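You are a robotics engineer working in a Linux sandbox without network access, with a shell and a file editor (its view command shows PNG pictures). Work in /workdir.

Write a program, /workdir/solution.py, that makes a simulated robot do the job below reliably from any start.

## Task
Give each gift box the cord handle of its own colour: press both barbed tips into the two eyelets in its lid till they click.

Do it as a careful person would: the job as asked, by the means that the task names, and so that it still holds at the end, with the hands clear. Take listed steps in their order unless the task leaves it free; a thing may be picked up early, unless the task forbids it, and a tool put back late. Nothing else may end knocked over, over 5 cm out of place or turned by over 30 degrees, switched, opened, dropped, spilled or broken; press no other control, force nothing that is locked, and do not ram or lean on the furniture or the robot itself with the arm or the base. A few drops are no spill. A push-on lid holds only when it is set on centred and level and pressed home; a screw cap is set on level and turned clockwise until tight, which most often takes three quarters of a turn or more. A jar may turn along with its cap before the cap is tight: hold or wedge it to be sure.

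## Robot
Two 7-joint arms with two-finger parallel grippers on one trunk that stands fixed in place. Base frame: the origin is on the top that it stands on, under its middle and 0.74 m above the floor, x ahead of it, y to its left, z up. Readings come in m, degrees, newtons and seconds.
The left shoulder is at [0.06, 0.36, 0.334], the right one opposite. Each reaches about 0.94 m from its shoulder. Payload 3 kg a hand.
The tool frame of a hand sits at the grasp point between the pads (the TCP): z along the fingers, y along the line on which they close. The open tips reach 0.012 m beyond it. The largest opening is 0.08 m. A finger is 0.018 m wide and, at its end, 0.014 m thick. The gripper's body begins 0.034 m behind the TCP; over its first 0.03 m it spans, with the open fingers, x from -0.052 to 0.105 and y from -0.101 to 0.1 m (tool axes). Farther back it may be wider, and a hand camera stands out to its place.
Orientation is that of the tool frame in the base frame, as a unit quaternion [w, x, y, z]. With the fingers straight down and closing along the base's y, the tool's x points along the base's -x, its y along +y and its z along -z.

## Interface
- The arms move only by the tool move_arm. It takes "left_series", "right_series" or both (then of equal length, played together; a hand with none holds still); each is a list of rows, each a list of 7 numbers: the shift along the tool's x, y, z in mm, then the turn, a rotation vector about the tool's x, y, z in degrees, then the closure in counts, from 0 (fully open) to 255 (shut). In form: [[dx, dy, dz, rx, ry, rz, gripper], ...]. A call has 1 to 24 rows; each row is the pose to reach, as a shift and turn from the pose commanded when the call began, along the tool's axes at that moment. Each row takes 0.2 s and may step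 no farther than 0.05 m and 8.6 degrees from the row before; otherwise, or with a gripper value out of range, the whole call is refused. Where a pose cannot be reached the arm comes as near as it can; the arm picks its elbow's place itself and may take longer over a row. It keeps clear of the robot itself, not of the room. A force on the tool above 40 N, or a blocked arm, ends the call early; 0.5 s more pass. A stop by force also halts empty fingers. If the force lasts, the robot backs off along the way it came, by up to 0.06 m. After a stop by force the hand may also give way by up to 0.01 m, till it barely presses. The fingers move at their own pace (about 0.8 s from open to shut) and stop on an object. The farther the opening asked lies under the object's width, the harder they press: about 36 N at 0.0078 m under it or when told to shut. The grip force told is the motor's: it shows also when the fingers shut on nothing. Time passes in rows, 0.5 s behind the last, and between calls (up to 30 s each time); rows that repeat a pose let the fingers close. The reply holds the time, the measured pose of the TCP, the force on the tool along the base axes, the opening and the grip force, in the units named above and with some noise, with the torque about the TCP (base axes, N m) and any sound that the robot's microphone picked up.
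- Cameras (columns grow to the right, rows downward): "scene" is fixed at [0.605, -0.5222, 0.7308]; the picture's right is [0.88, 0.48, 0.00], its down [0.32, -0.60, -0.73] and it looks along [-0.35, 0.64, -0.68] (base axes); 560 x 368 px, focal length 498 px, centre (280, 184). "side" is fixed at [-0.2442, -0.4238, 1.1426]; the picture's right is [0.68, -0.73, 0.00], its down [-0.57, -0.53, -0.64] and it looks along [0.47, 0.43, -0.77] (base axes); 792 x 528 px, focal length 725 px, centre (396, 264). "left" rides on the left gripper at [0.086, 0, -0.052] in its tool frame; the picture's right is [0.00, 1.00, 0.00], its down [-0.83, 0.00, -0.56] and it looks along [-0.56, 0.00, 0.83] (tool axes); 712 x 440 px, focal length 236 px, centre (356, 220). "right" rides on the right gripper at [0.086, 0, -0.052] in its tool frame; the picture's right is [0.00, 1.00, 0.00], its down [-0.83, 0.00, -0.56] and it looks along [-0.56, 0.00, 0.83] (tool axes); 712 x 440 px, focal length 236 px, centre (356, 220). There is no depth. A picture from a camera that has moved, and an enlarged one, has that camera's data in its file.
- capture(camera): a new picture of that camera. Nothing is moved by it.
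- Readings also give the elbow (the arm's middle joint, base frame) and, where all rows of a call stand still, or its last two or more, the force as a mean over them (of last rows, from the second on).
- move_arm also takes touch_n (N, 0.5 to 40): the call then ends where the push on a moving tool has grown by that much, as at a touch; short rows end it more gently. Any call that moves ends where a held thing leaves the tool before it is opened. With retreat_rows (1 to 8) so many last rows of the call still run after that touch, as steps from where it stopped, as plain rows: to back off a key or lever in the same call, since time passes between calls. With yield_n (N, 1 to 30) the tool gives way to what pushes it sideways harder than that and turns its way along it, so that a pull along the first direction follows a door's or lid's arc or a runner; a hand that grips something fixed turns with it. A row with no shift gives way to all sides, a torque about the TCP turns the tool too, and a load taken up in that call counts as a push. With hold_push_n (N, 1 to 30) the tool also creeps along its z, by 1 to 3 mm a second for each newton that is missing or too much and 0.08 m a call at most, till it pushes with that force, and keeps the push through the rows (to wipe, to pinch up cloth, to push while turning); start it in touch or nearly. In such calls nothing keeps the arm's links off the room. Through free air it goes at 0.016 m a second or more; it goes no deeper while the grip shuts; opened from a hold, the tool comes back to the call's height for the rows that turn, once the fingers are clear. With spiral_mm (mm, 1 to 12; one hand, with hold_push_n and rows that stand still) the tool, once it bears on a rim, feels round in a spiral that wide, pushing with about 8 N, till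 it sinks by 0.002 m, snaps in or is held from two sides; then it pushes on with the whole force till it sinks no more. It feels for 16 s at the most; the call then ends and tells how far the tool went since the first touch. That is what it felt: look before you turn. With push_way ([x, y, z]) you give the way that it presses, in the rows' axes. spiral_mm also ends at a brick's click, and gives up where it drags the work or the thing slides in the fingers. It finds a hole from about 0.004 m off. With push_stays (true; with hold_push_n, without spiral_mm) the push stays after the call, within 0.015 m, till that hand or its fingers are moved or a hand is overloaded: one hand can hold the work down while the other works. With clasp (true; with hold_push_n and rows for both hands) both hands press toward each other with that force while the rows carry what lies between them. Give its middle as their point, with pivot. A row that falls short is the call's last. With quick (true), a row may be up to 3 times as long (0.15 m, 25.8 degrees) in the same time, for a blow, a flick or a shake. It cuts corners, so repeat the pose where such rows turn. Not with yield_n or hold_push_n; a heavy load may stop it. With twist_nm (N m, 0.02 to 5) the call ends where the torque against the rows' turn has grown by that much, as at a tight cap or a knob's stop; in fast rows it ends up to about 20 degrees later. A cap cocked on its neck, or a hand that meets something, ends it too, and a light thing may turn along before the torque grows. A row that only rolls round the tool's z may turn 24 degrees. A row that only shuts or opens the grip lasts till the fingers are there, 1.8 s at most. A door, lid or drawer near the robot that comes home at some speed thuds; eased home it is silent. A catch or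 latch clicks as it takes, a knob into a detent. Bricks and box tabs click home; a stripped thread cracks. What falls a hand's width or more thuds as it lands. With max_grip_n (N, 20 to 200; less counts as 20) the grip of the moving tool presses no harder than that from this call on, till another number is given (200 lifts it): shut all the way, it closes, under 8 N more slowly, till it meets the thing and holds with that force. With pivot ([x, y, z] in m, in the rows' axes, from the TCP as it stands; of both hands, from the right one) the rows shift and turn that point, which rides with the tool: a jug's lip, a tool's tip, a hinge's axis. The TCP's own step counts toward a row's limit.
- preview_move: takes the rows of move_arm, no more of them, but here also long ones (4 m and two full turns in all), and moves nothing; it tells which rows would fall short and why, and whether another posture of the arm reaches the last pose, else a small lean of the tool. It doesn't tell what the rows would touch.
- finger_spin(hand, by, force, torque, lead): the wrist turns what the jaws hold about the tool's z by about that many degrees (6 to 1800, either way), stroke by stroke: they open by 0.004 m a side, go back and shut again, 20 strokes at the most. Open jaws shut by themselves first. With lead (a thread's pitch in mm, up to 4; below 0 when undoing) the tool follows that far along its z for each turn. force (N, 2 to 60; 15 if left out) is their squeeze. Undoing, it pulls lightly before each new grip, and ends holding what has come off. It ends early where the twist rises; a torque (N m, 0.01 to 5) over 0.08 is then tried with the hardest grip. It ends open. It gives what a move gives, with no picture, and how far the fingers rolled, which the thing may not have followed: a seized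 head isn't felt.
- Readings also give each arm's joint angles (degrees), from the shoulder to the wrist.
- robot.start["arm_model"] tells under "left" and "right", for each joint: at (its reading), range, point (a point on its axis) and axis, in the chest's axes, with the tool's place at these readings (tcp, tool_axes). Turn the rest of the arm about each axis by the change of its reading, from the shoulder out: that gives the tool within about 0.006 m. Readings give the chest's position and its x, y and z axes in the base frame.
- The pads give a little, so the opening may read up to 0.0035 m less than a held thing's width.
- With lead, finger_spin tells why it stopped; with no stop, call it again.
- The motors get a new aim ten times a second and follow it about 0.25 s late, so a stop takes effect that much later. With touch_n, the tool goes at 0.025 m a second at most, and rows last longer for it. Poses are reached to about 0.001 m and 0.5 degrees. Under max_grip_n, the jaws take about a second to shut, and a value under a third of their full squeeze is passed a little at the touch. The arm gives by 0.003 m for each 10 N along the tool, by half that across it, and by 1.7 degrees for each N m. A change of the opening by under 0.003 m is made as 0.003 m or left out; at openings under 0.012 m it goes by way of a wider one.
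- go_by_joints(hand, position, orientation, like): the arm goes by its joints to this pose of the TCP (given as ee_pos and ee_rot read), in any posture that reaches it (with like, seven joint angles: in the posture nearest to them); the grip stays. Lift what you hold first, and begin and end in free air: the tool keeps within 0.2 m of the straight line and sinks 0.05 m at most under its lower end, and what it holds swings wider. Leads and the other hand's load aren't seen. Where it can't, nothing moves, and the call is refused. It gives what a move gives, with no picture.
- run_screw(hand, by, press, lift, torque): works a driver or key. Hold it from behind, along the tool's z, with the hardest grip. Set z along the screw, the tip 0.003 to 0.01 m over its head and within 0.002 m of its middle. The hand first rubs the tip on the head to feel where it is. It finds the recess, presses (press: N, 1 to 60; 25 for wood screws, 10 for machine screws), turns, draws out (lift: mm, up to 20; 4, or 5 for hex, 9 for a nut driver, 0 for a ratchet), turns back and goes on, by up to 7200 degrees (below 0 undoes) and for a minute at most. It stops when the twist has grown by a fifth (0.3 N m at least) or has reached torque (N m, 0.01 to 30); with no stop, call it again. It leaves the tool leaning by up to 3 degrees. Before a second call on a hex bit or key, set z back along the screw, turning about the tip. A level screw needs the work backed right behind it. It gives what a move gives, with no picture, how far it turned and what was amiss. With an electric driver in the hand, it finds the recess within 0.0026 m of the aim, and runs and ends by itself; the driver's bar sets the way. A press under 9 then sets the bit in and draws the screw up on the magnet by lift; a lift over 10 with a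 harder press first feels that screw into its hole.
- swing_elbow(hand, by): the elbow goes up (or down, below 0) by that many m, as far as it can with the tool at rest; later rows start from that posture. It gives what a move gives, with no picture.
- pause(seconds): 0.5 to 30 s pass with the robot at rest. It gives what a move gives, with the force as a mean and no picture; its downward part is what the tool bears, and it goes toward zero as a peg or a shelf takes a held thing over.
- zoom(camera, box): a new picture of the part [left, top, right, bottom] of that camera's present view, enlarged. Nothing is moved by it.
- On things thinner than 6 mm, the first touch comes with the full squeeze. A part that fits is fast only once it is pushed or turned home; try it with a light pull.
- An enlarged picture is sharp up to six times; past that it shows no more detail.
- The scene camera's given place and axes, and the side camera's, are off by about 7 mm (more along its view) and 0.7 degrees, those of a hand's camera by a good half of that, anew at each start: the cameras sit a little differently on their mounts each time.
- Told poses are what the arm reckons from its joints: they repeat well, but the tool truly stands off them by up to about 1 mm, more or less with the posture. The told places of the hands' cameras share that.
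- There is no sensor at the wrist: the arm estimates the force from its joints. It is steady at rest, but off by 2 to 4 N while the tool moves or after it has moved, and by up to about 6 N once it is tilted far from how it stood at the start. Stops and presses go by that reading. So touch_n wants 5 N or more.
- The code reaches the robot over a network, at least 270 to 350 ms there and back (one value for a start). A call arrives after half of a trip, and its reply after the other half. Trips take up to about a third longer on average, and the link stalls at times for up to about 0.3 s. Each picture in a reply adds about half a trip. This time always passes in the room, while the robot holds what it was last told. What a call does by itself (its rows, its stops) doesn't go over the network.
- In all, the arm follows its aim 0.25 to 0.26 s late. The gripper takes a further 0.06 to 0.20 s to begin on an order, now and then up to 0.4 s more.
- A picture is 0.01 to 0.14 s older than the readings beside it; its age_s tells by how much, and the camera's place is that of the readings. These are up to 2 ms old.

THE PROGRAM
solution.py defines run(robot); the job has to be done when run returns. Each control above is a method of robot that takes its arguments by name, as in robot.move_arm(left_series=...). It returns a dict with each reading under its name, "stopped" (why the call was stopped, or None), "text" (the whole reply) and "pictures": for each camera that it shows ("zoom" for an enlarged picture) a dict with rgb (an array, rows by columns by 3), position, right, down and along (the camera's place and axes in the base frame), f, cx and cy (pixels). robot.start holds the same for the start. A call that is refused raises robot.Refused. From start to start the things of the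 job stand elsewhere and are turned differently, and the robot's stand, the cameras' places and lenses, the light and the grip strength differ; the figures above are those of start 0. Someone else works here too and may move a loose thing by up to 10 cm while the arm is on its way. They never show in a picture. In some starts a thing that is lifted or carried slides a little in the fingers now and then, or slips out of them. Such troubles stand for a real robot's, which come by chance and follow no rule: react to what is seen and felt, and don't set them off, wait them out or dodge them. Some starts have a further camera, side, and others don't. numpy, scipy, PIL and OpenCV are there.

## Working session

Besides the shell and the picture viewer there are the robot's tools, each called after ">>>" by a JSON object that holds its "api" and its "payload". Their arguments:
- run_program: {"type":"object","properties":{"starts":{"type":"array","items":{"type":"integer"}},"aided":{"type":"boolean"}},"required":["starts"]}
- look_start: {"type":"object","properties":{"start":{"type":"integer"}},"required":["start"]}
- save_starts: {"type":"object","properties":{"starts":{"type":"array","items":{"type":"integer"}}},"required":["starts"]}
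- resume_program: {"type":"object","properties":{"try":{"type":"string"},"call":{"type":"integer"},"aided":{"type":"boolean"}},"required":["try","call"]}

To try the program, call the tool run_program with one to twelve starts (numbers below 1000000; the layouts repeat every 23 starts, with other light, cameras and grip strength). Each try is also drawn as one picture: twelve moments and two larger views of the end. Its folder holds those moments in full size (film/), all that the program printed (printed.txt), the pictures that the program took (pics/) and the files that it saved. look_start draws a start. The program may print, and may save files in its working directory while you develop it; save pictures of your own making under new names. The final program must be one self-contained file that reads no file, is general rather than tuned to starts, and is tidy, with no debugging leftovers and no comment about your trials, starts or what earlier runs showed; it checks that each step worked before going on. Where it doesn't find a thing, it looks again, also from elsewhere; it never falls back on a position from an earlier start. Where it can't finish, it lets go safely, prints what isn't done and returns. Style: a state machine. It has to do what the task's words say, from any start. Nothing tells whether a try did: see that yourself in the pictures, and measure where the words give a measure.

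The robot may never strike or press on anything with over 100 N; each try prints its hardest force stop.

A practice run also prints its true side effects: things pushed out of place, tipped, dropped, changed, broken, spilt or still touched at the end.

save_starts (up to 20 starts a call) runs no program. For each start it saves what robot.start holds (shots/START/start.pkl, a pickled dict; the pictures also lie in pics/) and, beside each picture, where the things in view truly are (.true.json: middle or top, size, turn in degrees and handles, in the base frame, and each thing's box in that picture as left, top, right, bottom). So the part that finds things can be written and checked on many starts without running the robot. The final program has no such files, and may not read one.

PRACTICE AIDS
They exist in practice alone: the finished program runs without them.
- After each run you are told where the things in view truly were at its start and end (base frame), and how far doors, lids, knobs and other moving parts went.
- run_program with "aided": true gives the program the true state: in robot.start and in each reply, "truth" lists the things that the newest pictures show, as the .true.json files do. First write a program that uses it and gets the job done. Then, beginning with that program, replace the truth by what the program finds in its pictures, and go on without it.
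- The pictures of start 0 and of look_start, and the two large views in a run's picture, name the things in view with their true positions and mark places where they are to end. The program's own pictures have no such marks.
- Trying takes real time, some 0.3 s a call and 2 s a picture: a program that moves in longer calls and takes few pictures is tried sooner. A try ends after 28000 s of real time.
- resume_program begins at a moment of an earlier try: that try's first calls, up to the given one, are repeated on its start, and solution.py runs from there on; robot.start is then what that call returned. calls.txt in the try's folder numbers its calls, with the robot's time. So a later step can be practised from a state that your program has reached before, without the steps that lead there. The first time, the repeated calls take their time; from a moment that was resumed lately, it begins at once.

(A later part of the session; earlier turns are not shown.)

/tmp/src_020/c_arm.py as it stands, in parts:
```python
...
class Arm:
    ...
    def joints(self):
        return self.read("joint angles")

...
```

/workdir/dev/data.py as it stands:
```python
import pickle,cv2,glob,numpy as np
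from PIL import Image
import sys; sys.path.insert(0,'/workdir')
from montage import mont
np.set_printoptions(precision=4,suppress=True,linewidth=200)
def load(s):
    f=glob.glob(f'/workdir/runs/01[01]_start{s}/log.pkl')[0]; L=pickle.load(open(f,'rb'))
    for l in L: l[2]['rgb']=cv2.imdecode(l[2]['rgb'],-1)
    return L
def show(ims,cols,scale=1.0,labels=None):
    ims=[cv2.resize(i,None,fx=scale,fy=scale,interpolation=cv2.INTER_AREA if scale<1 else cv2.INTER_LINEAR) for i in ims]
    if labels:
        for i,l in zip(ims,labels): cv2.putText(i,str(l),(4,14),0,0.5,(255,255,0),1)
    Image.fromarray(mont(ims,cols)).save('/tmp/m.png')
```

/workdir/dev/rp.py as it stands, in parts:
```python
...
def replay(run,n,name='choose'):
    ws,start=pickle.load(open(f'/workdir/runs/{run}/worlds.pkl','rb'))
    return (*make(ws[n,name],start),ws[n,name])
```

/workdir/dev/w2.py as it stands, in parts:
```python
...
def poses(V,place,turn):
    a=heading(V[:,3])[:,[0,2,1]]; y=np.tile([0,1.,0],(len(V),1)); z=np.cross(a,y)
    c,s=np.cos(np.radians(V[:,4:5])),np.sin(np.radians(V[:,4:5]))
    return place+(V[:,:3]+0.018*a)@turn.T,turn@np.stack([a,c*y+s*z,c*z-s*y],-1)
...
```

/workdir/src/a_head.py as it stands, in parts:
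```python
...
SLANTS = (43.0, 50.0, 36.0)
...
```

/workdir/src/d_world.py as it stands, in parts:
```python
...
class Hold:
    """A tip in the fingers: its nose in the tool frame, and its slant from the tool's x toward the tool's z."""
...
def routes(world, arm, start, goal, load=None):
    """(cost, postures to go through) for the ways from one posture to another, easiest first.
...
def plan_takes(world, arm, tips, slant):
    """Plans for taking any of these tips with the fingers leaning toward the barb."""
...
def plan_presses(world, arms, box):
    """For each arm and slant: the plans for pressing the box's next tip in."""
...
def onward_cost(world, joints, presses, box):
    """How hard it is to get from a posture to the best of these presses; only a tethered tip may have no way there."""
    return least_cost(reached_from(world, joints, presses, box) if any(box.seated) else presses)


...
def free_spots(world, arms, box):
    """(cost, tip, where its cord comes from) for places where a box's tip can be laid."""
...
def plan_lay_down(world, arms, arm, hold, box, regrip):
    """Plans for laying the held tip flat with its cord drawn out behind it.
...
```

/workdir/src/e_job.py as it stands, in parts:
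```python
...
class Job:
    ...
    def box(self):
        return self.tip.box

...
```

```bash
cd /workdir && cat lg.sh dev/rp.py dev/pole.py dev/elbow2.py dev/t3b.py dev/mk.py dev/ed.py; ls runs | tail -30; grep -n "^[a-z_]* @\|tips \|plan \|STOPPED\|boxes " runs/021_start77/log.txt | cut -c1-230 | sed -n 1,220p
```

```text
#!/bin/bash
# lg.sh run from to : condensed log between call numbers
awk -v a=${2:-0} -v b=${3:-99999} '{ if (match($0,/#[0-9]+/)) n=substr($0,RSTART+1,RLENGTH-1)+0; if (n>=a && n<=b) print }' /workdir/runs/$1/log.txt | grep -vE "zoom|capture|cpu|is in reach" | sed 's/ n[0-9]* \[[^]]*\]//; s/like \[[^]]*\]//; s/  */ /g' | cut -c1-${4:-170}
import sys,time,pickle
for f in('a_head','b_view','c_arm','d_world'): exec(open(f'/workdir/src/{f}.py').read())
np.set_printoptions(precision=3,suppress=True,linewidth=200)
def make(w,start):
    W=World(); W.boxes=[Box(*b) for b in w['boxes']]; W.chart_foot=w['foot']
    W.tips=[Tip(W.boxes[t[0]],*t[1:]) for t in w['tips']]; W.cords={W.boxes[k]:c for k,c in w['cords'].items()}
    class R: pass
    R.start=start
    return W,[Arm(R,x) for x in('right','left')]
def replay(run,n,name='choose'):
    ws,start=pickle.load(open(f'/workdir/runs/{run}/worlds.pkl','rb'))
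    return (*make(ws[n,name],start),ws[n,name])
import sys,re,glob; sys.path.insert(0,'/workdir/dev')
from rp import *
rows=[]
for d in sorted(glob.glob('/workdir/runs/02*')):
    try: ws,start=pickle.load(open(d+'/worlds.pkl','rb'))
    except Exception: continue
    class R: pass
    R.start=start
    arms={x[0]:Arm(R,x) for x in('right','left')}
    for l in open(d+'/log.txt'):
        m=re.search(r'#(\d+) \S+ (move_arm|go_by_joints) (.) .* q \[([^\]]*)\]',l)
        if m:
            q=np.array(m[4].split(),float); a=arms[m[3]]
            S=a.chain.link_spheres(q[None])[0]; P=a.chain.forward(q[None])[2][0]
            dd=rod_distance(S,(0,0,0.1),(-0.17,0,0.8),0.03)
            rows.append((dd.min()-0.065,d[-7:],m[1],m[3],q,P[2],P[3],S[dd.argmin()],'STOP' in l))
rows.sort(key=lambda r:r[0])
for r in rows[:25]: print('%.3f'%r[0],*r[1:])
import sys; sys.path.insert(0,'/workdir/dev')
from rp import *
D=pickle.load(open('/tmp/elb.pkl','rb'))
def mk(d): c=Chain.__new__(Chain); c.__dict__.update(d); return c
def solve(self, place, turn, joints, zone, gain, its=7, cap=16, lever=0.3):
    middle, span = (self.low + self.high) / 2, (self.high - self.low) / 2
    for left in range(its, 0, -1):
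        at, tool, points, axes = self.forward(joints)
        error = np.c_[place - at, lever * spin_of(turn @ tool.transpose(0, 2, 1))]
        slope = np.concatenate([np.cross(axes, at[:, None] - points), lever * axes], 2)
        wish = gain*np.radians(np.sign(middle - joints) * np.clip(np.abs(joints - middle) - span + zone, 0, cap))*(left>2)
        error_left = error - np.einsum("nj,njk->nk", wish, slope)
        inner = slope.transpose(0, 2, 1) @ slope + 1e-4 * np.eye(6)
        step = wish + (slope @ np.linalg.solve(inner, error_left[..., None]))[..., 0]
        joints = joints + np.degrees(step * np.minimum(1.0, 0.6 / (np.abs(step).max(1, keepdims=True) + 1e-9)))
    return joints
sel=[]
for r,n,st,side,q0,q1,k,d in D:
    c=mk(d); m=min((np.minimum(q-c.low,c.high-q)).min() for q in(q0,q1))
    if np.abs(q1-q0).max()<80: sel.append((c,q0,q1,m,r,n,k))
print(len(sel),sum(s[3]<22 for s in sel))
for near in (1,0):
  S=[s for s in sel if (s[3]<22)==near][:250]
  for zone,gain in ((0,0),(12,1),(15,.5),(15,1),(17,.5),(17,1),(20,.3),(20,1),(25,.2)) if near else ((0,0),):
    E=[]
    for c,q0,q1,m,r,n,k in S:
        p,t=c.forward(q1[None])[:2]; q=solve(c,p,t,q0[None],zone,gain)
        E.append(length(c.forward(q)[2][0,3]-c.forward(q1[None])[2][0,3]))
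    print(near,zone,gain,np.percentile(np.array(E)*1000,[50,75,90,95,99,100]))
import sys; sys.path.insert(0,'/workdir/dev')
from t3 import *
def show(W,arms,b,tips):
    t0=time.time(); pl=plan_handle(W,arms,b,tips); o='   '
    for a in arms:
        for p in [p for p in pl if p.arm is a][:1]:
            fwd=abs(wrap(p.poses[3,3]-p.about.angle))>90
            o+=' | %s %s tilt %.0f c%.1f'%(p.arm.side[0],'DIRECT' if fwd and -p.poses[3,4] in SLANTS else 'regrip' if fwd else 'BACK',p.poses[3,4],p.cost)
    o+=' (%.1fs)'%(time.time()-t0)
    if pl and not -pl[0].poses[3,4] in SLANTS:
        t0=time.time(); p=pl[0]; q=reached_from(W,p.joints[0],plan_lay_down(W,arms,p.arm,Hold.of(p.about,*frames(p.poses[3])),b,True),b,12)
        o+=' lay '+str([(bool(x.about),x.poses[-2,[0,1,3,4]].round(2).tolist(),round(float(x.cost),1)) for x in q[:1]])+' (%.1fs)'%(time.time()-t0)
    return o if pl else o+' NONE'
for s in map(int,sys.argv[1:]):
    W,arms=world(s)
    for b in W.boxes:
        print(s,'box',b.hue,b.middle[:2],round(b.angle),show(W,arms,b,[t for t in W.tips if t.box is b]))
        keep=W.tips,W.cords; W.tips=[]; W.cords={}
        lo=lay_outs(W,arms,b)
        if not lo: print('      NO LAYOUT')
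        for w,out,c in lo[:1]:
            b.seated[w]=True
            tip=Tip(b,(b.eyelet(w)+0.152*heading(out+8))*LEVEL+SLEEVE_RADIUS*UP,out+20)
            print('      second',w,out,'%.1f'%c,show(W,arms,b,[tip]))
            b.seated[w]=False
        W.tips,W.cords=keep
"""mk.py start test.py : solution.py = library + a resumed test"""
import sys,pickle
s=pickle.load(open(f'/workdir/shots/{sys.argv[1]}/start.pkl','rb'))
lib=''.join(open(f'/workdir/src/{f}.py').read() for f in('a_head','b_view','c_arm','d_world','e_job'))
pre='''
np.set_printoptions(precision=4, suppress=True, linewidth=220)
def resumed(robot):
    r=robot.pause(seconds=0.5); robot.start.update(r)
    robot.start['arm_model']=%r
    robot.start['pictures']={k:dict(f=f,rgb=np.zeros((440,712,3))) for k,f in %r.items()}
'''%(s['arm_model'],{k:s['pictures'][k]['f'] for k in('left','right')})
open('/workdir/solution.py','w').write(lib+pre+open(sys.argv[2]).read())
A,B,C,D,J=['/workdir/src/'+x+'.py' for x in('a_head','b_view','c_arm','d_world','e_job')]
def sub(f,a,b,c=1):
    s=open(f).read(); assert s.count(a)>=1,(f,a); open(f,'w').write(s.replace(a,b,c))
def fn(f,start,end,new):
    """replace from the line that starts with start up to (not including) end"""
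    s=open(f).read(); i=s.index(start); j=len(s) if end is None else s.index(end,i+1); open(f,'w').write(s[:i]+new+s[j:])
018_start1
018_start31
018_start5
018_start54
018_start8
019_start0
020_start1
020_start10
020_start11
020_start2
020_start3
020_start31
020_start4
020_start5
020_start6
020_start7
020_start8
020_start9
021_start23
021_start24
021_start25
021_start26
021_start27
021_start28
021_start29
021_start30
021_start32
021_start33
021_start34
021_start77
1:start @0.0 #0
7:find_boxes @7.5 #4
10:  boxes -79 [0.3511 0.2525] 84.6 [0 0] m0; -22 [0.3448 0.0854] 90.4 [0 0] m0; 130 [ 0.3271 -0.0558] 93.8 [0 0] m0
12:calibrate @9.9 #6
36:survey @40.7 #27
39:  boxes -79 [0.3514 0.25  ] 84.5 [0 0] m0; -22 [0.345  0.0853] 90.3 [0 0] m0; 130 [ 0.3274 -0.0541] 93.7 [0 0] m0
40:  tips -79 [0.201 0.041 0.006] 13 s1.24 c1; -79 [ 0.213 -0.024  0.006] 8 s1.22 c1; -22 [ 0.17  -0.056  0.006] 20 s1.17 c0; -22 [0.158 0.001 0.006] 31 s1.17 c0; 130 [0.247 0.164 0.006] 11 s1.17 c0; 130 [0.258 0.105 0.006] 11 s1.
42:choose @43.6 #29
43:  plan right hue 130 cost 3.9 first [  0.239   0.101   0.34  191.445 -36.   ] last [  0.239   0.101   0.016 191.445 -36.   ] about 
45:approach @43.6 #29
56:grasp @67.0 #38
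62:carry @69.8 #41
68:  plan right hue 130 cost 4.1 first [   0.15    -0.114    0.32  -115.      18.977] last [  0.286  -0.053   0.14  -40.     53.977] about 0
70:locate_eyelet @80.4 #45
78:  boxes -79 [0.3514 0.25  ] 84.5 [0 0] m0; -22 [0.345  0.0853] 90.3 [0 0] m0; 130 [ 0.3283 -0.0545] 93.7 [0 0] m0
80:line_up @88.4 #51
84:  boxes -79 [0.3514 0.25  ] 84.5 [0 0] m0; -22 [0.345  0.0853] 90.3 [0 0] m0; 130 [ 0.3283 -0.0545] 93.7 [0 0] m0
86:aim @88.4 #53
91:press @91.3 #55
101:let_go @102.2 #63
106:survey @107.5 #66
109:  boxes -79 [0.3519 0.2498] 84.4 [0 0] m0; -22 [0.3454 0.0853] 90.3 [0 0] m0; 130 [ 0.3277 -0.054 ] 93.7 [1 0] m0
110:  tips -79 [ 0.213 -0.024  0.006] 10 s1.27 c1; -79 [0.202 0.041 0.006] 10 s1.26 c1; -22 [ 0.169 -0.056  0.006] 21 s1.19 c0; -22 [0.158 0.001 0.006] 30 s1.19 c0; 130 [ 0.16  -0.14   0.006] -166 s1.24 c0
112:choose @114.5 #68
113:  plan right hue 130 cost -0.9 first [  0.178  -0.135   0.14   14.468 -43.   ] last [  0.178  -0.135   0.016  14.468 -43.   ] about 
115:approach @114.5 #68
125:grasp @130.4 #76
131:carry @133.2 #79
140:  plan right hue 130 cost 1.9 first [  0.317  -0.014   0.171 -30.     47.208] last [  0.279   0.008   0.145 -30.     47.208] about 1
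142:locate_eyelet @142.8 #86
148:  boxes -79 [0.3519 0.2498] 84.4 [0 0] m0; -22 [0.3454 0.0853] 90.3 [0 0] m0; 130 [ 0.3286 -0.0542] 93.7 [1 0] m0
150:line_up @146.9 #90
154:  boxes -79 [0.3519 0.2498] 84.4 [0 0] m0; -22 [0.3454 0.0853] 90.3 [0 0] m0; 130 [ 0.3286 -0.0542] 93.7 [1 0] m0
156:aim @146.9 #92
161:press @150.2 #94
171:let_go @160.8 #102
176:survey @166.3 #105
179:  boxes -79 [0.3517 0.2499] 84.4 [0 0] m0; -22 [0.3451 0.0854] 90.3 [0 0] m0; 130 [ 0.3286 -0.0542] 93.7 [1 1] m0
180:  tips -79 [0.202 0.041 0.006] 10 s1.26 c1; -79 [ 0.213 -0.023  0.006] 8 s1.26 c1; -22 [0.157 0.001 0.006] 29 s1.21 c0; -22 [ 0.169 -0.056  0.006] 20 s1.20 c0
182:choose @169.5 #107
183:  plan right hue -79 cost 12.0 first [  0.184   0.038   0.34  189.72  -14.   ] last [  0.184   0.038   0.015 189.72  -14.   ] about 
185:approach @169.5 #107
195:grasp @187.8 #115
201:carry @190.8 #118
205:  plan right hue -79 cost 12.0 first [  0.184   0.038   0.34  189.72  -14.   ] last [  0.184   0.038   0.015 189.72  -14.   ] about 
207:lay_down @194.8 #120
241:  plan right hue -79 cost 7.3 first [  0.276   0.218   0.32  360.    -13.962] last [  0.179   0.08    0.14  360.    -43.   ] about 
243:regrip @225.6 #153
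247:grasp @229.0 #155
253:carry @231.8 #158
261:  plan right hue -79 cost 6.8 first [  0.167   0.206   0.32  125.     11.929] last [ 0.314  0.172  0.147 50.    46.929] about 0
263:locate_eyelet @243.9 #164
271:  boxes -79 [0.3525 0.251 ] 84.4 [0 0] m1; -22 [0.3451 0.0854] 90.3 [0 0] m0; 130 [ 0.3286 -0.0542] 93.7 [1 1] m0
273:line_up @253.1 #170
277:  boxes -79 [0.3526 0.2509] 84.4 [0 0] m1; -22 [0.3451 0.0854] 90.3 [0 0] m0; 130 [ 0.3286 -0.0542] 93.7 [1 1] m0
279:aim @253.1 #172
284:press @256.6 #174
288:aim @259.9 #176
293:press @261.0 #178
297:aim @264.3 #180
302:press @265.3 #182
306:aim @268.6 #184
311:press @269.6 #186
316:aim @274.3 #189
321:press @275.3 #191
326:aim @280.0 #194
331:press @281.0 #196
337:aim @286.8 #200
342:press @287.9 #202
346:aim @291.3 #204
351:press @292.3 #206
357:aim @298.2 #210
362:press @299.2 #212
366:put_away @302.5 #214
374:let_go @316.4 #220
379:survey @321.8 #223
382:  boxes -79 [0.3517 0.2501] 84.0 [0 0] m3; -22 [0.3455 0.0854] 90.3 [0 0] m0; 130 [ 0.3286 -0.0542] 93.7 [1 1] m0
383:  tips -79 [0.16  0.09  0.006] -178 s1.26 c0; -22 [0.185 0.022 0.006] 3 s1.20 c0; -22 [ 0.17  -0.058  0.006] 19 s1.19 c0
385:choose @324.6 #225
386:  plan right hue -79 cost 5.9 first [  0.179   0.09    0.34    1.577 -43.   ] last [  0.179   0.09    0.016   1.577 -43.   ] about 
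388:approach @324.6 #225
398:grasp @341.1 #233
404:carry @343.9 #236
412:  plan right hue -79 cost 6.4 first [ 0.177  0.146  0.32  50.    11.927] last [ 0.314  0.172  0.146 50.    46.927] about 0
414:locate_eyelet @356.9 #242
420:  boxes -79 [0.3518 0.2505] 83.9 [0 0] m3; -22 [0.3455 0.0854] 90.3 [0 0] m0; 130 [ 0.3286 -0.0542] 93.7 [1 1] m0
422:line_up @363.1 #246
426:  boxes -79 [0.3517 0.2505] 83.9 [0 0] m3; -22 [0.3455 0.0854] 90.3 [0 0] m0; 130 [ 0.3286 -0.0542] 93.7 [1 1] m0
428:aim @363.1 #248
433:press @365.8 #250
444:let_go @377.6 #259
449:survey @382.8 #262
453:  boxes -79 [0.3514 0.2498] 83.9 [1 0] m3; -22 [0.3453 0.0852] 90.3 [0 0] m0; 130 [ 0.3286 -0.0542] 93.7 [1 1] m0
454:  tips -79 [0.197 0.174 0.006] -109 s1.26 c0; -22 [0.185 0.022 0.006] 4 s1.20 c0; -22 [ 0.17  -0.058  0.006] 20 s1.19 c0
456:choose @388.1 #265
457:  plan right hue -79 cost 2.0 first [ 0.204  0.192  0.14  70.594 24.   ] last [ 0.204  0.192  0.016 70.594 24.   ] about 
459:approach @388.1 #265
469:grasp @401.2 #273
475:carry @404.1 #276
479:  plan right hue -79 cost 2.0 first [ 0.204  0.192  0.14  70.594 24.   ] last [ 0.204  0.192  0.016 70.594 24.   ] about 
481:lay_down @406.6 #278
486:  plan right hue -79 cost 24.0 first [  0.224   0.138   0.12  375.     24.   ] last [  0.2     0.131   0.14  375.     24.   ] about 
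488:let_go @414.8 #282
493:survey @419.7 #285
496:  boxes -79 [0.3515 0.25  ] 83.9 [1 0] m4; -22 [0.3454 0.0854] 90.3 [0 0] m0; 130 [ 0.3286 -0.0542] 93.7 [1 1] m0
497:  tips -79 [0.208 0.13  0.006] -165 s1.26 c0; -22 [0.185 0.022 0.006] 3 s1.20 c0; -22 [ 0.17  -0.058  0.006] 19 s1.20 c0
499:choose @422.1 #287
500:  plan right hue -79 cost 1.0 first [ 0.226  0.135  0.14  15.312  0.   ] last [ 0.226  0.135  0.013 15.312  0.   ] about 
502:approach @422.1 #287
512:grasp @435.7 #295
518:carry @438.7 #298
522:  plan right hue -79 cost 1.0 first [ 0.226  0.135  0.14  15.312  0.   ] last [ 0.226  0.135  0.013 15.312  0.   ] about 
524:lay_down @441.1 #300
529:  plan right hue -79 cost 23.1 first [  0.226   0.138   0.12  375.     -0.035] last [  0.226   0.138   0.14  375.     -0.035] about 
531:let_go @447.8 #304
536:survey @452.8 #307
539:  boxes -79 [0.3515 0.25  ] 83.9 [1 0] m5; -22 [0.3454 0.0853] 90.3 [0 0] m0; 130 [ 0.3286 -0.0542] 93.7 [1 1] m0
540:  tips -79 [0.209 0.132 0.006] -169 s1.26 c0; -22 [0.185 0.022 0.006] 2 s1.21 c0; -22 [ 0.17  -0.059  0.006] 20 s1.18 c0
542:choose @455.1 #309
543:  plan right hue -79 cost 1.6 first [ 0.227  0.135  0.14  11.004 14.   ] last [ 0.227  0.135  0.015 11.004 14.   ] about 
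545:approach @455.1 #309
555:grasp @468.8 #317
561:carry @471.4 #320
565:  plan right hue -79 cost 1.6 first [ 0.227  0.135  0.14  11.004 14.   ] last [ 0.227  0.135  0.015 11.004 14.   ] about 
567:lay_down @474.0 #322
572:  plan right hue -79 cost 25.4 first [  0.246   0.116   0.12  370.     13.858] last [  0.232   0.114   0.14  370.     13.858] about 
574:let_go @480.6 #326
579:survey @485.7 #329
582:  boxes -79 [0.3516 0.2502] 83.9 [1 0] m6; -22 [0.3454 0.0855] 90.3 [0 0] m0; 130 [ 0.3286 -0.0542] 93.7 [1 1] m0
583:  tips -79 [0.228 0.113 0.006] -170 s1.27 c0; -22 [0.185 0.022 0.006] 2 s1.19 c0; -22 [ 0.17  -0.058  0.006] 19 s1.19 c0
585:choose @488.0 #331
586:  plan right hue -79 cost 1.2 first [ 0.246  0.117  0.14  10.48  14.   ] last [ 0.246  0.117  0.015 10.48  14.   ] about 
588:approach @488.0 #331
598:grasp @501.9 #339
604:carry @504.9 #342
608:  plan right hue -79 cost 1.2 first [ 0.246  0.117  0.14  10.48  14.   ] last [ 0.246  0.117  0.015 10.48  14.   ] about 
610:lay_down @507.6 #344
615:  plan right hue -79 cost 23.9 first [  0.217   0.157   0.12  350.     13.944] last [  0.203   0.159   0.14  350.     13.944] about 
617:let_go @515.2 #348
622:survey @520.1 #351
625:  boxes -79 [0.3518 0.2499] 83.9 [1 0] m7; -22 [0.3456 0.0853] 90.2 [0 0] m0; 130 [ 0.3286 -0.0542] 93.7 [1 1] m0
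626:  tips -79 [0.198 0.161 0.006] 167 s1.27 c0; -22 [0.185 0.022 0.006] 4 s1.20 c0; -22 [ 0.17  -0.059  0.006] 18 s1.19 c0
628:choose @522.4 #353
629:  plan right hue -79 cost 1.0 first [  0.217   0.157   0.14  347.157   0.   ] last [  0.217   0.157   0.013 347.157   0.   ] about 
631:approach @522.4 #353
641:grasp @535.8 #361
647:carry @538.8 #364
651:  plan right hue -79 cost 1.0 first [  0.217   0.157   0.14  347.157   0.   ] last [  0.217   0.157   0.013 347.157   0.   ] about 
653:lay_down @541.3 #366
658:  plan right hue -79 cost 23.1 first [  0.215   0.16    0.12  365.     -0.25 ] last [  0.215   0.16    0.14  365.     -0.25 ] about 
660:let_go @548.0 #370
665:survey @553.0 #373
668:  boxes -79 [0.3519 0.2501] 83.9 [1 0] m8; -22 [0.3458 0.0854] 90.3 [0 0] m0; 130 [ 0.3286 -0.0542] 93.7 [1 1] m0
669:  tips -79 [0.197 0.158 0.006] -179 s1.27 c0; -22 [ 0.171 -0.058  0.006] 19 s1.19 c0; -22 [0.186 0.021 0.006] 0 s1.19 c0
671:choose @555.1 #375
672:  plan right hue -22 cost 7.8 first [  0.153  -0.065   0.34  198.95   14.   ] last [  0.153  -0.065   0.015 198.95   14.   ] about 
674:approach @555.1 #375
684:grasp @572.4 #383
690:carry @575.2 #386
694:  plan right hue -22 cost 7.8 first [  0.153  -0.065   0.34  198.95   14.   ] last [  0.153  -0.065   0.015 198.95   14.   ] about 
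696:lay_down @578.9 #388
701:  plan right hue -22 cost 12.2 first [  0.276   0.218   0.32  360.     13.749] last [  0.179   0.08    0.14  360.    -43.   ] about 
703:regrip @598.1 #392
707:grasp @602.3 #394
713:carry @605.0 #397
724:  plan right hue -22 cost 5.2 first [  0.168   0.086   0.32  -85.     12.333] last [  0.311   0.09    0.145 -50.     47.333] about 0
726:locate_eyelet @621.1 #406
732:  boxes -79 [0.3519 0.2501] 83.9 [1 0] m8; -22 [0.3454 0.0854] 90.2 [0 0] m1; 130 [ 0.3286 -0.0542] 93.7 [1 1] m0
734:line_up @628.1 #410
738:  boxes -79 [0.3519 0.2501] 83.9 [1 0] m8; -22 [0.3456 0.0856] 90.2 [0 0] m1; 130 [ 0.3286 -0.0542] 93.7 [1 1] m0
740:aim @628.1 #412
745:press @631.0 #414
755:let_go @641.8 #422
760:survey @646.8 #425
763:  boxes -79 [0.3515 0.2504] 83.9 [1 0] m8; -22 [0.3454 0.0856] 90.2 [1 0] m1; 130 [ 0.3286 -0.0542] 93.7 [1 1] m0
764:  tips -79 [0.197 0.156 0.006] -180 s1.26 c0; -22 [0.185 0.071 0.006] 131 s1.19 c0
766:choose @653.5 #427
767:  plan right hue -79 cost 1.5 first [0.216 0.156 0.14  0.118 0.   ] last [0.216 0.156 0.013 0.118 0.   ] about 
769:approach @653.5 #427
779:grasp @663.7 #435
785:carry @666.7 #438
789:  plan right hue -79 cost 1.5 first [0.216 0.156 0.14  0.118 0.   ] last [0.216 0.156 0.013 0.118 0.   ] about 
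791:lay_down @669.3 #440
796:  plan right hue -79 cost 23.1 first [  0.227   0.138   0.12  375.     -0.113] last [  0.227   0.138   0.14  375.     -0.113] about 
798:let_go @676.1 #444
803:survey @681.0 #447
806:  boxes -79 [0.3517 0.2501] 83.9 [1 0] m9; -22 [0.3455 0.0855] 90.2 [1 0] m1; 130 [ 0.3286 -0.0542] 93.7 [1 1] m0
807:  tips -79 [0.208 0.136 0.006] -168 s1.26 c0; -22 [0.185 0.071 0.006] 130 s1.17 c0
809:choose @683.1 #449
810:  plan right hue -22 cost 1.6 first [  0.198   0.056   0.14  309.821 -14.   ] last [  0.198   0.056   0.015 309.821 -14.   ] about 
812:approach @683.1 #449
822:grasp @693.2 #457
828:carry @696.1 #460
832:  plan right hue -22 cost 1.6 first [  0.198   0.056   0.14  309.821 -14.   ] last [  0.198   0.056   0.015 309.821 -14.   ] about 
834:lay_down @698.6 #462
839:  plan right hue -22 cost 12.1 first [  0.202   0.043   0.12  470.    -14.07 ] last [  0.201   0.043   0.14  470.    -43.   ] about 
841:regrip @708.7 #466
845:grasp @712.1 #468
851:carry @714.7 #471
861:  plan right hue -22 cost 7.0 first [ 0.336  0.116  0.174 30.    54.046] last [ 0.294  0.092  0.143 30.    54.046] about 1
863:locate_eyelet @726.6 #479
868:    #483 730.4 move_arm r n3 [ 42.2  -0.4  27.6  -0.2   1.   -0.1 255. ] -> [0.3343 0.1147 0.1232] F [ 0.4 -1.2  1.1] w 0.0000 q [ 121.   35.  -58.  129. -135.   12. -178.] STOPPED stopped in row 3 (right hand): the held thing
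869:  boxes -79 [0.3517 0.2501] 83.9 [1 0] m9; -22 [0.3461 0.0862] 90.2 [1 0] m2; 130 [ 0.3286 -0.0542] 93.7 [1 1] m0
871:carry @730.4 #483
872:  plan right hue -22 cost 7.0 first [ 0.336  0.116  0.174 30.    54.046] last [ 0.294  0.092  0.143 30.    54.046] about 1
874:let_go @730.4 #483
878:survey @733.5 #485
885:  boxes -79 [0.3515 0.2502] 83.9 [1 0] m9; -22 [0.3454 0.0849] 90.2 [1 0] m3; 130 [ 0.3286 -0.0542] 93.7 [1 1] m0
886:  tips -79 [0.208 0.136 0.006] -167 s1.20 c0
888:choose @746.3 #491
889:  plan right hue -79 cost 2.7 first [  0.227   0.14    0.14   13.105 -14.   ] last [  0.227   0.14    0.015  13.105 -14.   ] about 
891:approach @746.3 #491
901:grasp @756.4 #499
907:carry @759.4 #502
911:  plan right hue -79 cost 2.7 first [  0.227   0.14    0.14   13.105 -14.   ] last [  0.227   0.14    0.015  13.105 -14.   ] about 
913:lay_down @762.0 #504
917:    #508 772.1 move_arm r n1 [ -6.   -0.2  23.5   0.1   0.    0.2 255. ] -> [0.229  0.132  0.0163] F [ 0.6 -0.1  1.7] w 0.0108 q [ 49.  34.  20. 128. -62.  27. -58.] STOPPED stopped in row 1 (right hand): the force on the tool
918:  plan right hue -79 cost 7.8 first [  0.23    0.132   0.12  540.    -14.151] last [  0.229   0.131   0.14  540.    -43.   ] about 
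920:regrip @772.1 #508
924:grasp @775.5 #510
```

```bash
cd /workdir && cat dev/t3.py; cat > /tmp/a.py <<'E'
import sys; sys.path.insert(0,'/workdir/dev')
from rp import *
W,arms,w=replay('021_start77',300,'lay_down')
arm=arms[0]; box=W.boxes[w['box']]; hold=Hold(*w['hold'])
print(box.middle,box.angle,box.seated,hold.slant,w['joints'])
pr=plan_presses(W,arms,box)
for k,v in pr.items(): print(k[0].side,k[1],[(int(p.poses[0,3]),round(float(p.cost),1),p.joints[2].round().tolist()) for p in v[:4]])
spots=free_spots(W,arms,box); print(len(spots))
for a in arms:
  for sl in SLANTS:
    tk=plan_takes(W,a,[s[1] for s in spots],sl)
    print(a.side,sl,len(tk))
    for t in tk[:6]: print('   ',t.about.front[:2],t.about.angle,round(t.cost,1),t.joints[3].round(),onward_cost(W,t.joints[0],pr[a,sl],box))
pl=plan_lay_down(W,arms,arm,hold,box,True)
for p in pl[:20]: print(bool(p.about),p.cost,p.poses[-2],p.joints[0].round(),[r[0] for r in routes(W,arm,w['joints'],p.joints[0],box)])
E
OMP_NUM_THREADS=1 python /tmp/a.py
```

```text
import sys,time; sys.path.insert(0,'/workdir/dev')
from data import *
for f in('a_head','b_view','c_arm','d_world'): exec(open(f'/workdir/src/{f}.py').read())
np.set_printoptions(precision=2,suppress=True,linewidth=200)
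M=pickle.load(open('/workdir/dev/mounts.pkl','rb'))
def world(s):
    L=load(s); vs=[View(l[2],M[s,'right']) for l in L[:5]]
    W=World(); W.boxes=[b for b in [find_box(vs[3],h,1.0) or find_box(vs[1],h,1.0) or find_box(vs[2],h,1.0) for h in vivid_hues(vs[0])] if b]
    for b in W.boxes:
        for v in vs[1:]: settle_on_eyelets(v,b,0.015)
    W.chart_foot=max(b.corners()[:,0].max() for b in W.boxes)
    for b in W.boxes:
        T=Traces(vs[0],b,W.boxes,np.array([0.15,0,0]),0.4,0.0015); t,c=T.tips(),T.places; W.tips+=[x for x in t if x.front[0]<W.chart_foot]; W.cords[b]=c
    class R: start=pickle.load(open(f'/workdir/shots/{s}/start.pkl','rb'))
    return W,[Arm(R,x) for x in('right','left')]
if __name__=='__main__':
  for s in map(int,sys.argv[1:]):
    W,arms=world(s)
    for b in W.boxes:
        t0=time.time(); lo=lay_outs(W,arms,b); t1=time.time()
        tips=[t for t in W.tips if t.box is b]; pl=plan_handle(W,arms,b,tips)
        print(s,'box',b.hue,b.middle[:2],round(b.angle),[(w,a,round(float(c),1)) for w,a,c in lo[:4]],round(t1-t0,1),round(time.time()-t1,1))
        for t in tips:
            o=''
            for a in arms:
              for p in [p for p in pl if p.about is t and p.arm is a][:1]:
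                fwd=abs(wrap(p.poses[3,3]-t.angle))>90 and p.poses[3,4]<-30
                o+=' | %s %s tilt %.0f c%.1f'%(p.arm.side[0],'DIRECT' if fwd else 'relay',p.poses[3,4],p.cost)
            print('     tip',t.front[:2],round(t.angle),'cov',int(t.covered),'cr %.1f'%crowding(W,t),o)
        if pl and not (abs(wrap(pl[0].poses[3,3]-pl[0].about.angle))>90 and pl[0].poses[3,4]<-30):
            t0=time.time(); p=pl[0]; q=reached_from(W,p.joints[0],plan_lay_down(W,arms,p.arm,Hold.of(p.about,*frames(p.poses[3])),b),None,12)
            print('        lay',[(x.about.front[:2],x.about.angle,x.poses[0,:2],round(float(x.cost),1)) for x in q[:2]],round(time.time()-t0,1))
[0.352 0.25  0.061] 83.86646807284713 [True, False] 0.03480223316210161 [ 67.9  14.7   3.4 133.3  -1.   32.1  54.3]
right 43.0 [(40, 2.2, [22.0, 56.0, 50.0, 106.0, -124.0, 46.0, 111.0])]
right 50.0 [(40, 1.0, [96.0, 49.0, -38.0, 108.0, -48.0, -6.0, 87.0]), (50, 1.2, [29.0, 50.0, 38.0, 103.0, -112.0, 27.0, 99.0]), (30, 1.7, [98.0, 48.0, -37.0, 107.0, -43.0, 3.0, 91.0]), (30, 2.0, [77.0, 42.0, -13.0, 102.0, -75.0, 16.0, 110.0])]
right 36.0 []
left 43.0 [(20, 2.2, [121.0, 37.0, -78.0, 164.0, -141.0, 13.0, -147.0])]
left 50.0 [(20, 1.9, [116.0, 31.0, -79.0, 162.0, -150.0, 10.0, -146.0]), (70, 3.6, [125.0, 41.0, -73.0, 167.0, 12.0, 22.0, 108.0])]
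left 36.0 []
99
right 43.0 21
    [0.248 0.131] 360 0.3 [ 86.  34.  -7. 126. -76.  40. -31.] 3.9702682273628236
    [0.248 0.131] 360 0.3 [ 66.  35.  14. 126. -84.  50. -29.] 3.7350103041552036
    [0.22  0.192] 50 0.5 [  82.   35.   -7.  122. -137.   22.  -18.] 4.979833657509386
    [0.22  0.192] 50 0.5 [  62.   35.   12.  125. -135.   29.  -30.] 4.925784452374169
    [0.226 0.17 ] 60 1.5 [  37.   38.   32.  129. -149.   32.  -38.] 4.008003743070609
    [0.185 0.243] 170 1.7 [64. 48.  3. 98. 49. 57. 41.] 3.552538530638448
right 50.0 3
    [0.248 0.131] 360 1.6 [ 88.  36.  -6. 125. -79.  47. -26.] 2.1451127962734597
    [0.248 0.131] 360 2.1 [113.  41. -31. 126. -65.  34. -31.] 2.176934951191546
    [0.226 0.17 ] 60 2.1 [  37.   38.   33.  132. -156.   41.  -32.] 2.5581521200771142
right 36.0 36
    [0.248 0.131] 360 0.2 [ 84.  33.  -8. 127. -71.  33. -37.] inf
    [0.248 0.131] 360 0.3 [ 44.  39.  34. 126. -88.  53. -33.] inf
    [0.248 0.131] 360 0.4 [109.  38. -32. 129. -53.  21. -46.] inf
    [0.183 0.214] 180 0.7 [ 66.  45.   3. 102.  39.  55.  39.] inf
    [0.183 0.214] 180 0.7 [ 46.  48.  25. 104.  19.  49.  50.] inf
    [0.183 0.214] 180 0.7 [ 91.  49. -26. 100.  60.  67.  29.] inf
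left 43.0 29
    [0.22  0.192] 50 1.1 [122.  25. -45. 165. -36.  28. -18.] 5.291898050254947
    [0.22  0.192] 50 1.2 [102.  20. -30. 163. -50.  34.  -8.] inf
    [0.21  0.238] 70 1.2 [114.  23. -42. 167. -22.  31. -18.] inf
    [0.22  0.192] 50 1.3 [ 58.  18.   9. 162. -64.  46.   1.] inf
    [0.248 0.131] 360 1.4 [ 156.   63.  -38.  153.  132.    0. -185.] inf
    [0.226 0.17 ] 60 1.6 [120.  27. -43. 159. -20.  34. -25.] 5.083507969175344
left 50.0 10
    [0.226 0.17 ] 60 1.7 [ 77.  23.  -5. 153. -44.  51.  -5.] 5.725863313604418
    [0.226 0.17 ] 60 1.7 [ 57.  24.  13. 152. -51.  57.  -0.] 6.006219326323983
    [0.226 0.17 ] 60 1.8 [122.  32. -41. 156. -17.  40. -25.] 4.515952634715427
    [0.208 0.214] 80 1.8 [ 70.  22.  -4. 156. -32.  51.  -3.] 5.490191962178671
    [0.208 0.214] 80 1.8 [115.  30. -39. 158.  -5.  45. -24.] 4.951276216209883
    [0.208 0.214] 80 1.9 [ 30.  26.  30. 154. -48.  61.   9.] 6.022175317046561
left 36.0 36
    [0.22  0.192] 50 1.3 [118.  22. -47. 168. -43.  22. -17.] inf
    [0.248 0.131] 360 1.4 [ 152.   57.  -41.  155.  134.    5. -194.] inf
    [0.24  0.304] 40 1.4 [ 119.   43.  -56.  165. -130.   -0.   58.] inf
    [0.185 0.243] 170 1.5 [-12.  18.  35. 168.  -2.  32.  18.] inf
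    [0.185 0.243] 170 1.5 [109.  37. -60. 162.  64.  60. -28.] inf
    [0.183 0.214] 180 1.5 [-10.  19.  38. 167.  11.  30.  18.] inf
False 23.02777777807267 [  0.215   0.16    0.099 365.     -0.035] [ 73.  19.  -0. 129.   0.  32.  68.] [0.10002130979859089, 0.20002283991941283, 0.30002366687692184, 0.4000244750509293]
False 23.027777778088286 [  0.226   0.138   0.099 375.     -0.035] [ 72.  16.  -0. 133.   0.  31.  56.] [0.10000004662758644, 0.20000014444458916, 0.3000001937767616, 0.4000002341013143]
False 23.052373144999386 [  0.226   0.138   0.099 375.     -0.035] [100.  19. -27. 132.  16.  32.  45.] [0.10000012488237735, 0.20000032164345613, 0.3000004872177903, 0.400000637236613]
False 23.067562078294582 [  0.208   0.184   0.099 355.     -0.035] [ 75.  21.  -0. 125.   0.  34.  80.] [0.14000057474113753, 0.2400057985510094, 0.3400090818726159, 0.4400123114982008]
False 23.07979800258273 [  0.221   0.141   0.099 390.     -0.035] [ 72.  17.  -0. 132.   0.  31.  42.] [0.10001832444791818, 0.20001985538140873, 0.3000206330684927, 0.4000213727657955]
False 23.09554843021471 [  0.221   0.141   0.099 390.     -0.035] [ 49.  18.  22. 132. -13.  32.  51.] [0.10001850617415024, 0.2000205446295625, 0.300021809665636, 0.4000231029988823]
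False 23.111111111525403 [  0.218   0.157   0.099 350.     -0.035] [ 73.  18.  -0. 129.   0.  32.  83.] [0.10047889313125188, 0.20048869238363784, 0.30049493998963617, 0.40050096424894494]
False 23.11111111164354 [  0.23    0.135   0.099 360.     -0.035] [ 71.  16.  -0. 133.   0.  31.  71.] [0.10008012750385571, 0.20008363617878794, 0.3000855965700981, 0.40008749303339963]
```

```bash
cd /workdir && for s in 23 24 25 26 27 28 29 30 77 32 33 34; do echo "== $s"; grep -m2 "  boxes\|  tips" runs/021_start$s/log.txt | tail -1| cut -c1-200;  grep -m1 "  tips" runs/021_start$s/log.txt | sed 's/ 0.006\]/]/g; s/ s1...//g' | cut -c1-250; tail -1 runs/021_start$s/printed.txt | cut -c1-250; done
```

```text
== 23
  boxes -78 [0.448  0.2351] 101.6 [0 0] m0; -21 [0.4342 0.0425] 95.9 [0 0] m0; 130 [ 0.4439 -0.1251] 63.2 [0 0] m0
  tips -78 [ 0.307 -0.008 ] 11 c0; -78 [0.298 0.05 ] 6 c0; -21 [ 0.317 -0.13  ] 14 c0; -21 [ 0.302 -0.071 ] 17 c0; 130 [0.319 0.303] -27 c0; 130 [0.291 0.25 ] -29 c0
463 s ScagClumPo ScagClumPo ScagClumPo ScagClumPo ScagCLRgClumPo ScagCLRgClumCo ScScSF [2, 2, 1]
== 24
  boxes -75 [0.4204 0.1012] 118.5 [0 0] m0; -19 [ 0.4127 -0.0544] 101.2 [0 0] m0; 127 [ 0.4506 -0.2733] 75.8 [0 0] m0
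  tips -75 [ 0.324 -0.016 ] -18 c1; -75 [ 0.306 -0.075 ] -18 c1; -19 [ 0.249 -0.134 ] 32 c0; -19 [ 0.28  -0.185 ] 31 c0; 127 [0.216 0.038] 32 c0; 127 [ 0.247 -0.008 ] 25 c0
514 s ScagCLRgClumPo ScagClumPo ScagClumPo ScagCLRgClumPo ScagClumPmPmPo ScagCLRgClumPXPo SF [2, 2, 2]
== 25
  boxes -72 [0.4663 0.2067] 84.6 [0 0] m0; -18 [0.4284 0.0487] 72.2 [0 0] m0; 125 [ 0.4371 -0.1292] 73.7 [0 0] m0
  tips -72 [0.29  0.005] 13 c0; -72 [ 0.305 -0.053 ] 14 c0; -18 [ 0.341 -0.103 ] -4 c0; -18 [ 0.337 -0.162 ] -1 c0; 125 [0.284 0.187] 2 c0; 125 [0.288 0.127] 2 c0
413 s ScagClumPo ScagClumPo ScagClumPo ScagClumPo ScagClumPo ScagClumPo SF [2, 2, 2]
== 26
  boxes -78 [0.4392 0.2283] 69.7 [0 0] m0; -20 [0.4154 0.0369] 60.4 [0 0] m0; 130 [ 0.4255 -0.197 ] 86.4 [0 0] m0
  tips -78 [0.27  0.086] 19 c0; -78 [0.289 0.03 ] 18 c0; -20 [ 0.284 -0.107 ] -15 c0; -20 [ 0.267 -0.165 ] -17 c0; 130 [0.267 0.193] -11 c0; 130 [0.258 0.134] -9 s0.98 c0
387 s ScagClumPo ScagClumPo ScagClumPo ScagClumPo ScagClumPo ScagClumPo SF [2, 2, 2]
== 27
  boxes -82 [0.4213 0.095 ] 85.0 [0 0] m0; -21 [ 0.4317 -0.0768] 88.3 [0 0] m0; 132 [ 0.4325 -0.2338] 104.0 [0 0] m0
  tips -82 [ 0.358 -0.103 ] 11 c0; -82 [ 0.349 -0.044 ] 8 c0; -21 [ 0.29  -0.153 ] 19 c0; -21 [ 0.309 -0.21  ] 18 c0; 132 [ 0.253 -0.017 ] -7 c0; 132 [0.259 0.043] -4 c0
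500 s ScagClumPo ScagClumPo ScagCLRgClumPo ScagCLRgClumPo ScagClumPo ScagClumPo SF [2, 2, 2]
== 28
  boxes -88 [0.3181 0.1224] 92.7 [0 0] m0; -32 [ 0.3474 -0.0512] 74.2 [0 0] m0; 138 [ 0.3383 -0.2073] 96.6 [0 0] m0
  tips -88 [ 0.244 -0.05  ] 27 c0; -88 [0.218 0.004] 29 c0; -32 [ 0.106 -0.107 ] 2 c0; -32 [ 0.108 -0.167 ] 2 c0; 138 [0.209 0.139] 39 c0; 138 [0.172 0.186] 40 c0
518 s ScagClumPo ScagClumPo ScagClumPo ScagCLRgCLRgClumPo ScagCLo ScagCLRgClumPo ScagClumPo SF [2, 2, 2]
== 29
  boxes -85 [0.4488 0.0975] 111.6 [0 0] m0; -25 [ 0.439  -0.0924] 109.1 [0 0] m0; 134 [ 0.4062 -0.2786] 87.0 [0 0] m0
  tips -85 [ 0.319 -0.149 ] -27 c0; -85 [ 0.345 -0.095 ] -29 c0; -25 [ 0.214 -0.126 ] -2 c0; -25 [ 0.212 -0.185 ] -1 c0; 134 [0.336 0.085] -13 c0; 134 [0.324 0.027] -13 c0
403 s ScagClumPo ScagCLRgClumPo ScagClumPo ScagClumPo ScagClumPo ScagClumPo SF [2, 2, 2]
== 30
  boxes -80 [0.4231 0.1659] 80.7 [0 0] m0; -20 [0.4572 0.0072] 86.4 [0 0] m0; 129 [ 0.4302 -0.1729] 68.9 [0 0] m0
  tips -80 [0.346 0.079] 28 c0; -80 [0.375 0.026] 28 c0; -20 [ 0.313 -0.133 ] 28 c0; -20 [ 0.34  -0.186 ] 28 c0; 129 [0.203 0.083] -13 c0; 129 [0.217 0.141] -14 c0
491 s ScagClumPo ScagCLRgClumPo ScagClumPo ScagCLRgClumPo ScagCLRgClumPo ScagClumPo SF [2, 2, 2]
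== 77
  boxes -79 [0.3514 0.25  ] 84.5 [0 0] m0; -22 [0.345  0.0853] 90.3 [0 0] m0; 130 [ 0.3274 -0.0541] 93.7 [0 0] m0
  tips -79 [0.201 0.041] 13 c1; -79 [ 0.213 -0.024 ] 8 c1; -22 [ 0.17  -0.056 ] 20 c0; -22 [0.158 0.001] 31 c0; 130 [0.247 0.164] 11 c0; 130 [0.258 0.105] 11 c0
841 s ScagClumPo ScagClumPo ScagCLRgClumPmPmPmPmPmPmPmPmPAo ScagClumPo ScagCLo ScagCLo ScagCLo ScagCLo ScagCLo ScagCLRgClumPo ScagCLo ScagCLRgClCo ScagCLRgClumPo ScScSF [2, 1, 2]
== 32
  boxes -80 [0.4486 0.1669] 64.5 [0 0] m0; -19 [ 0.4522 -0.004 ] 87.4 [0 0] m0; 128 [ 0.4203 -0.2281] 110.1 [0 0] m0
  tips -80 [ 0.401 -0.098 ] 19 c0; -80 [ 0.382 -0.042 ] 18 c0; -19 [ 0.252 -0.12  ] 24 c0; -19 [ 0.276 -0.175 ] 24 c0; 128 [0.232 0.103] -31 c0; 128 [0.202 0.051] -29 c0
467 s ScacagCLRgClumPo ScagClumPo ScagCLRgClumPo ScagClumPo ScagClumPo ScagClumPo SF [2, 2, 2]
== 33
  boxes -78 [0.4475 0.1814] 61.4 [0 0] m0; -18 [ 0.4284 -0.0434] 67.3 [0 0] m0; 127 [ 0.469  -0.1943] 86.2 [0 0] m0
  tips -78 [ 0.325 -0.096 ] -15 c0; -78 [ 0.34  -0.038 ] -14 c0; -18 [ 0.238 -0.097 ] 16 c0; -18 [ 0.256 -0.154 ] 17 c0; 127 [0.294 0.106] 37 c0; 127 [0.33  0.059] 38 c0
451 s ScagClumPo ScagCLRgClumPo ScagClumPo ScagClumPo ScagClumPo ScagCLRgClumPo SF [2, 2, 2]
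== 34
  boxes -70 [0.4541 0.2234] 63.3 [0 0] m0; -16 [0.4612 0.0307] 86.3 [0 0] m0; 123 [ 0.4476 -0.1216] 99.6 [0 0] m0
  tips -70 [0.333 0.004] -12 c0; -70 [0.346 0.062] -11 c0; -16 [ 0.297 -0.067 ] -1 c0; -16 [ 0.296 -0.126 ] -1 c0; 123 [0.267 0.179] -11 c0; 123 [0.255 0.12 ] -12 c0
789 s ScagClumPmPmPmPmPmPmPmPmPAo ScagClumPo ScagCLRgClumPo ScagClumPo ScagCLRgClumPo ScagClumPmPmPmPmPmPXo ScagClumPmPmPmPmPo ScagCLRgCAo ScScagClumPXPXPXo ScSF [1, 2, 2]
```

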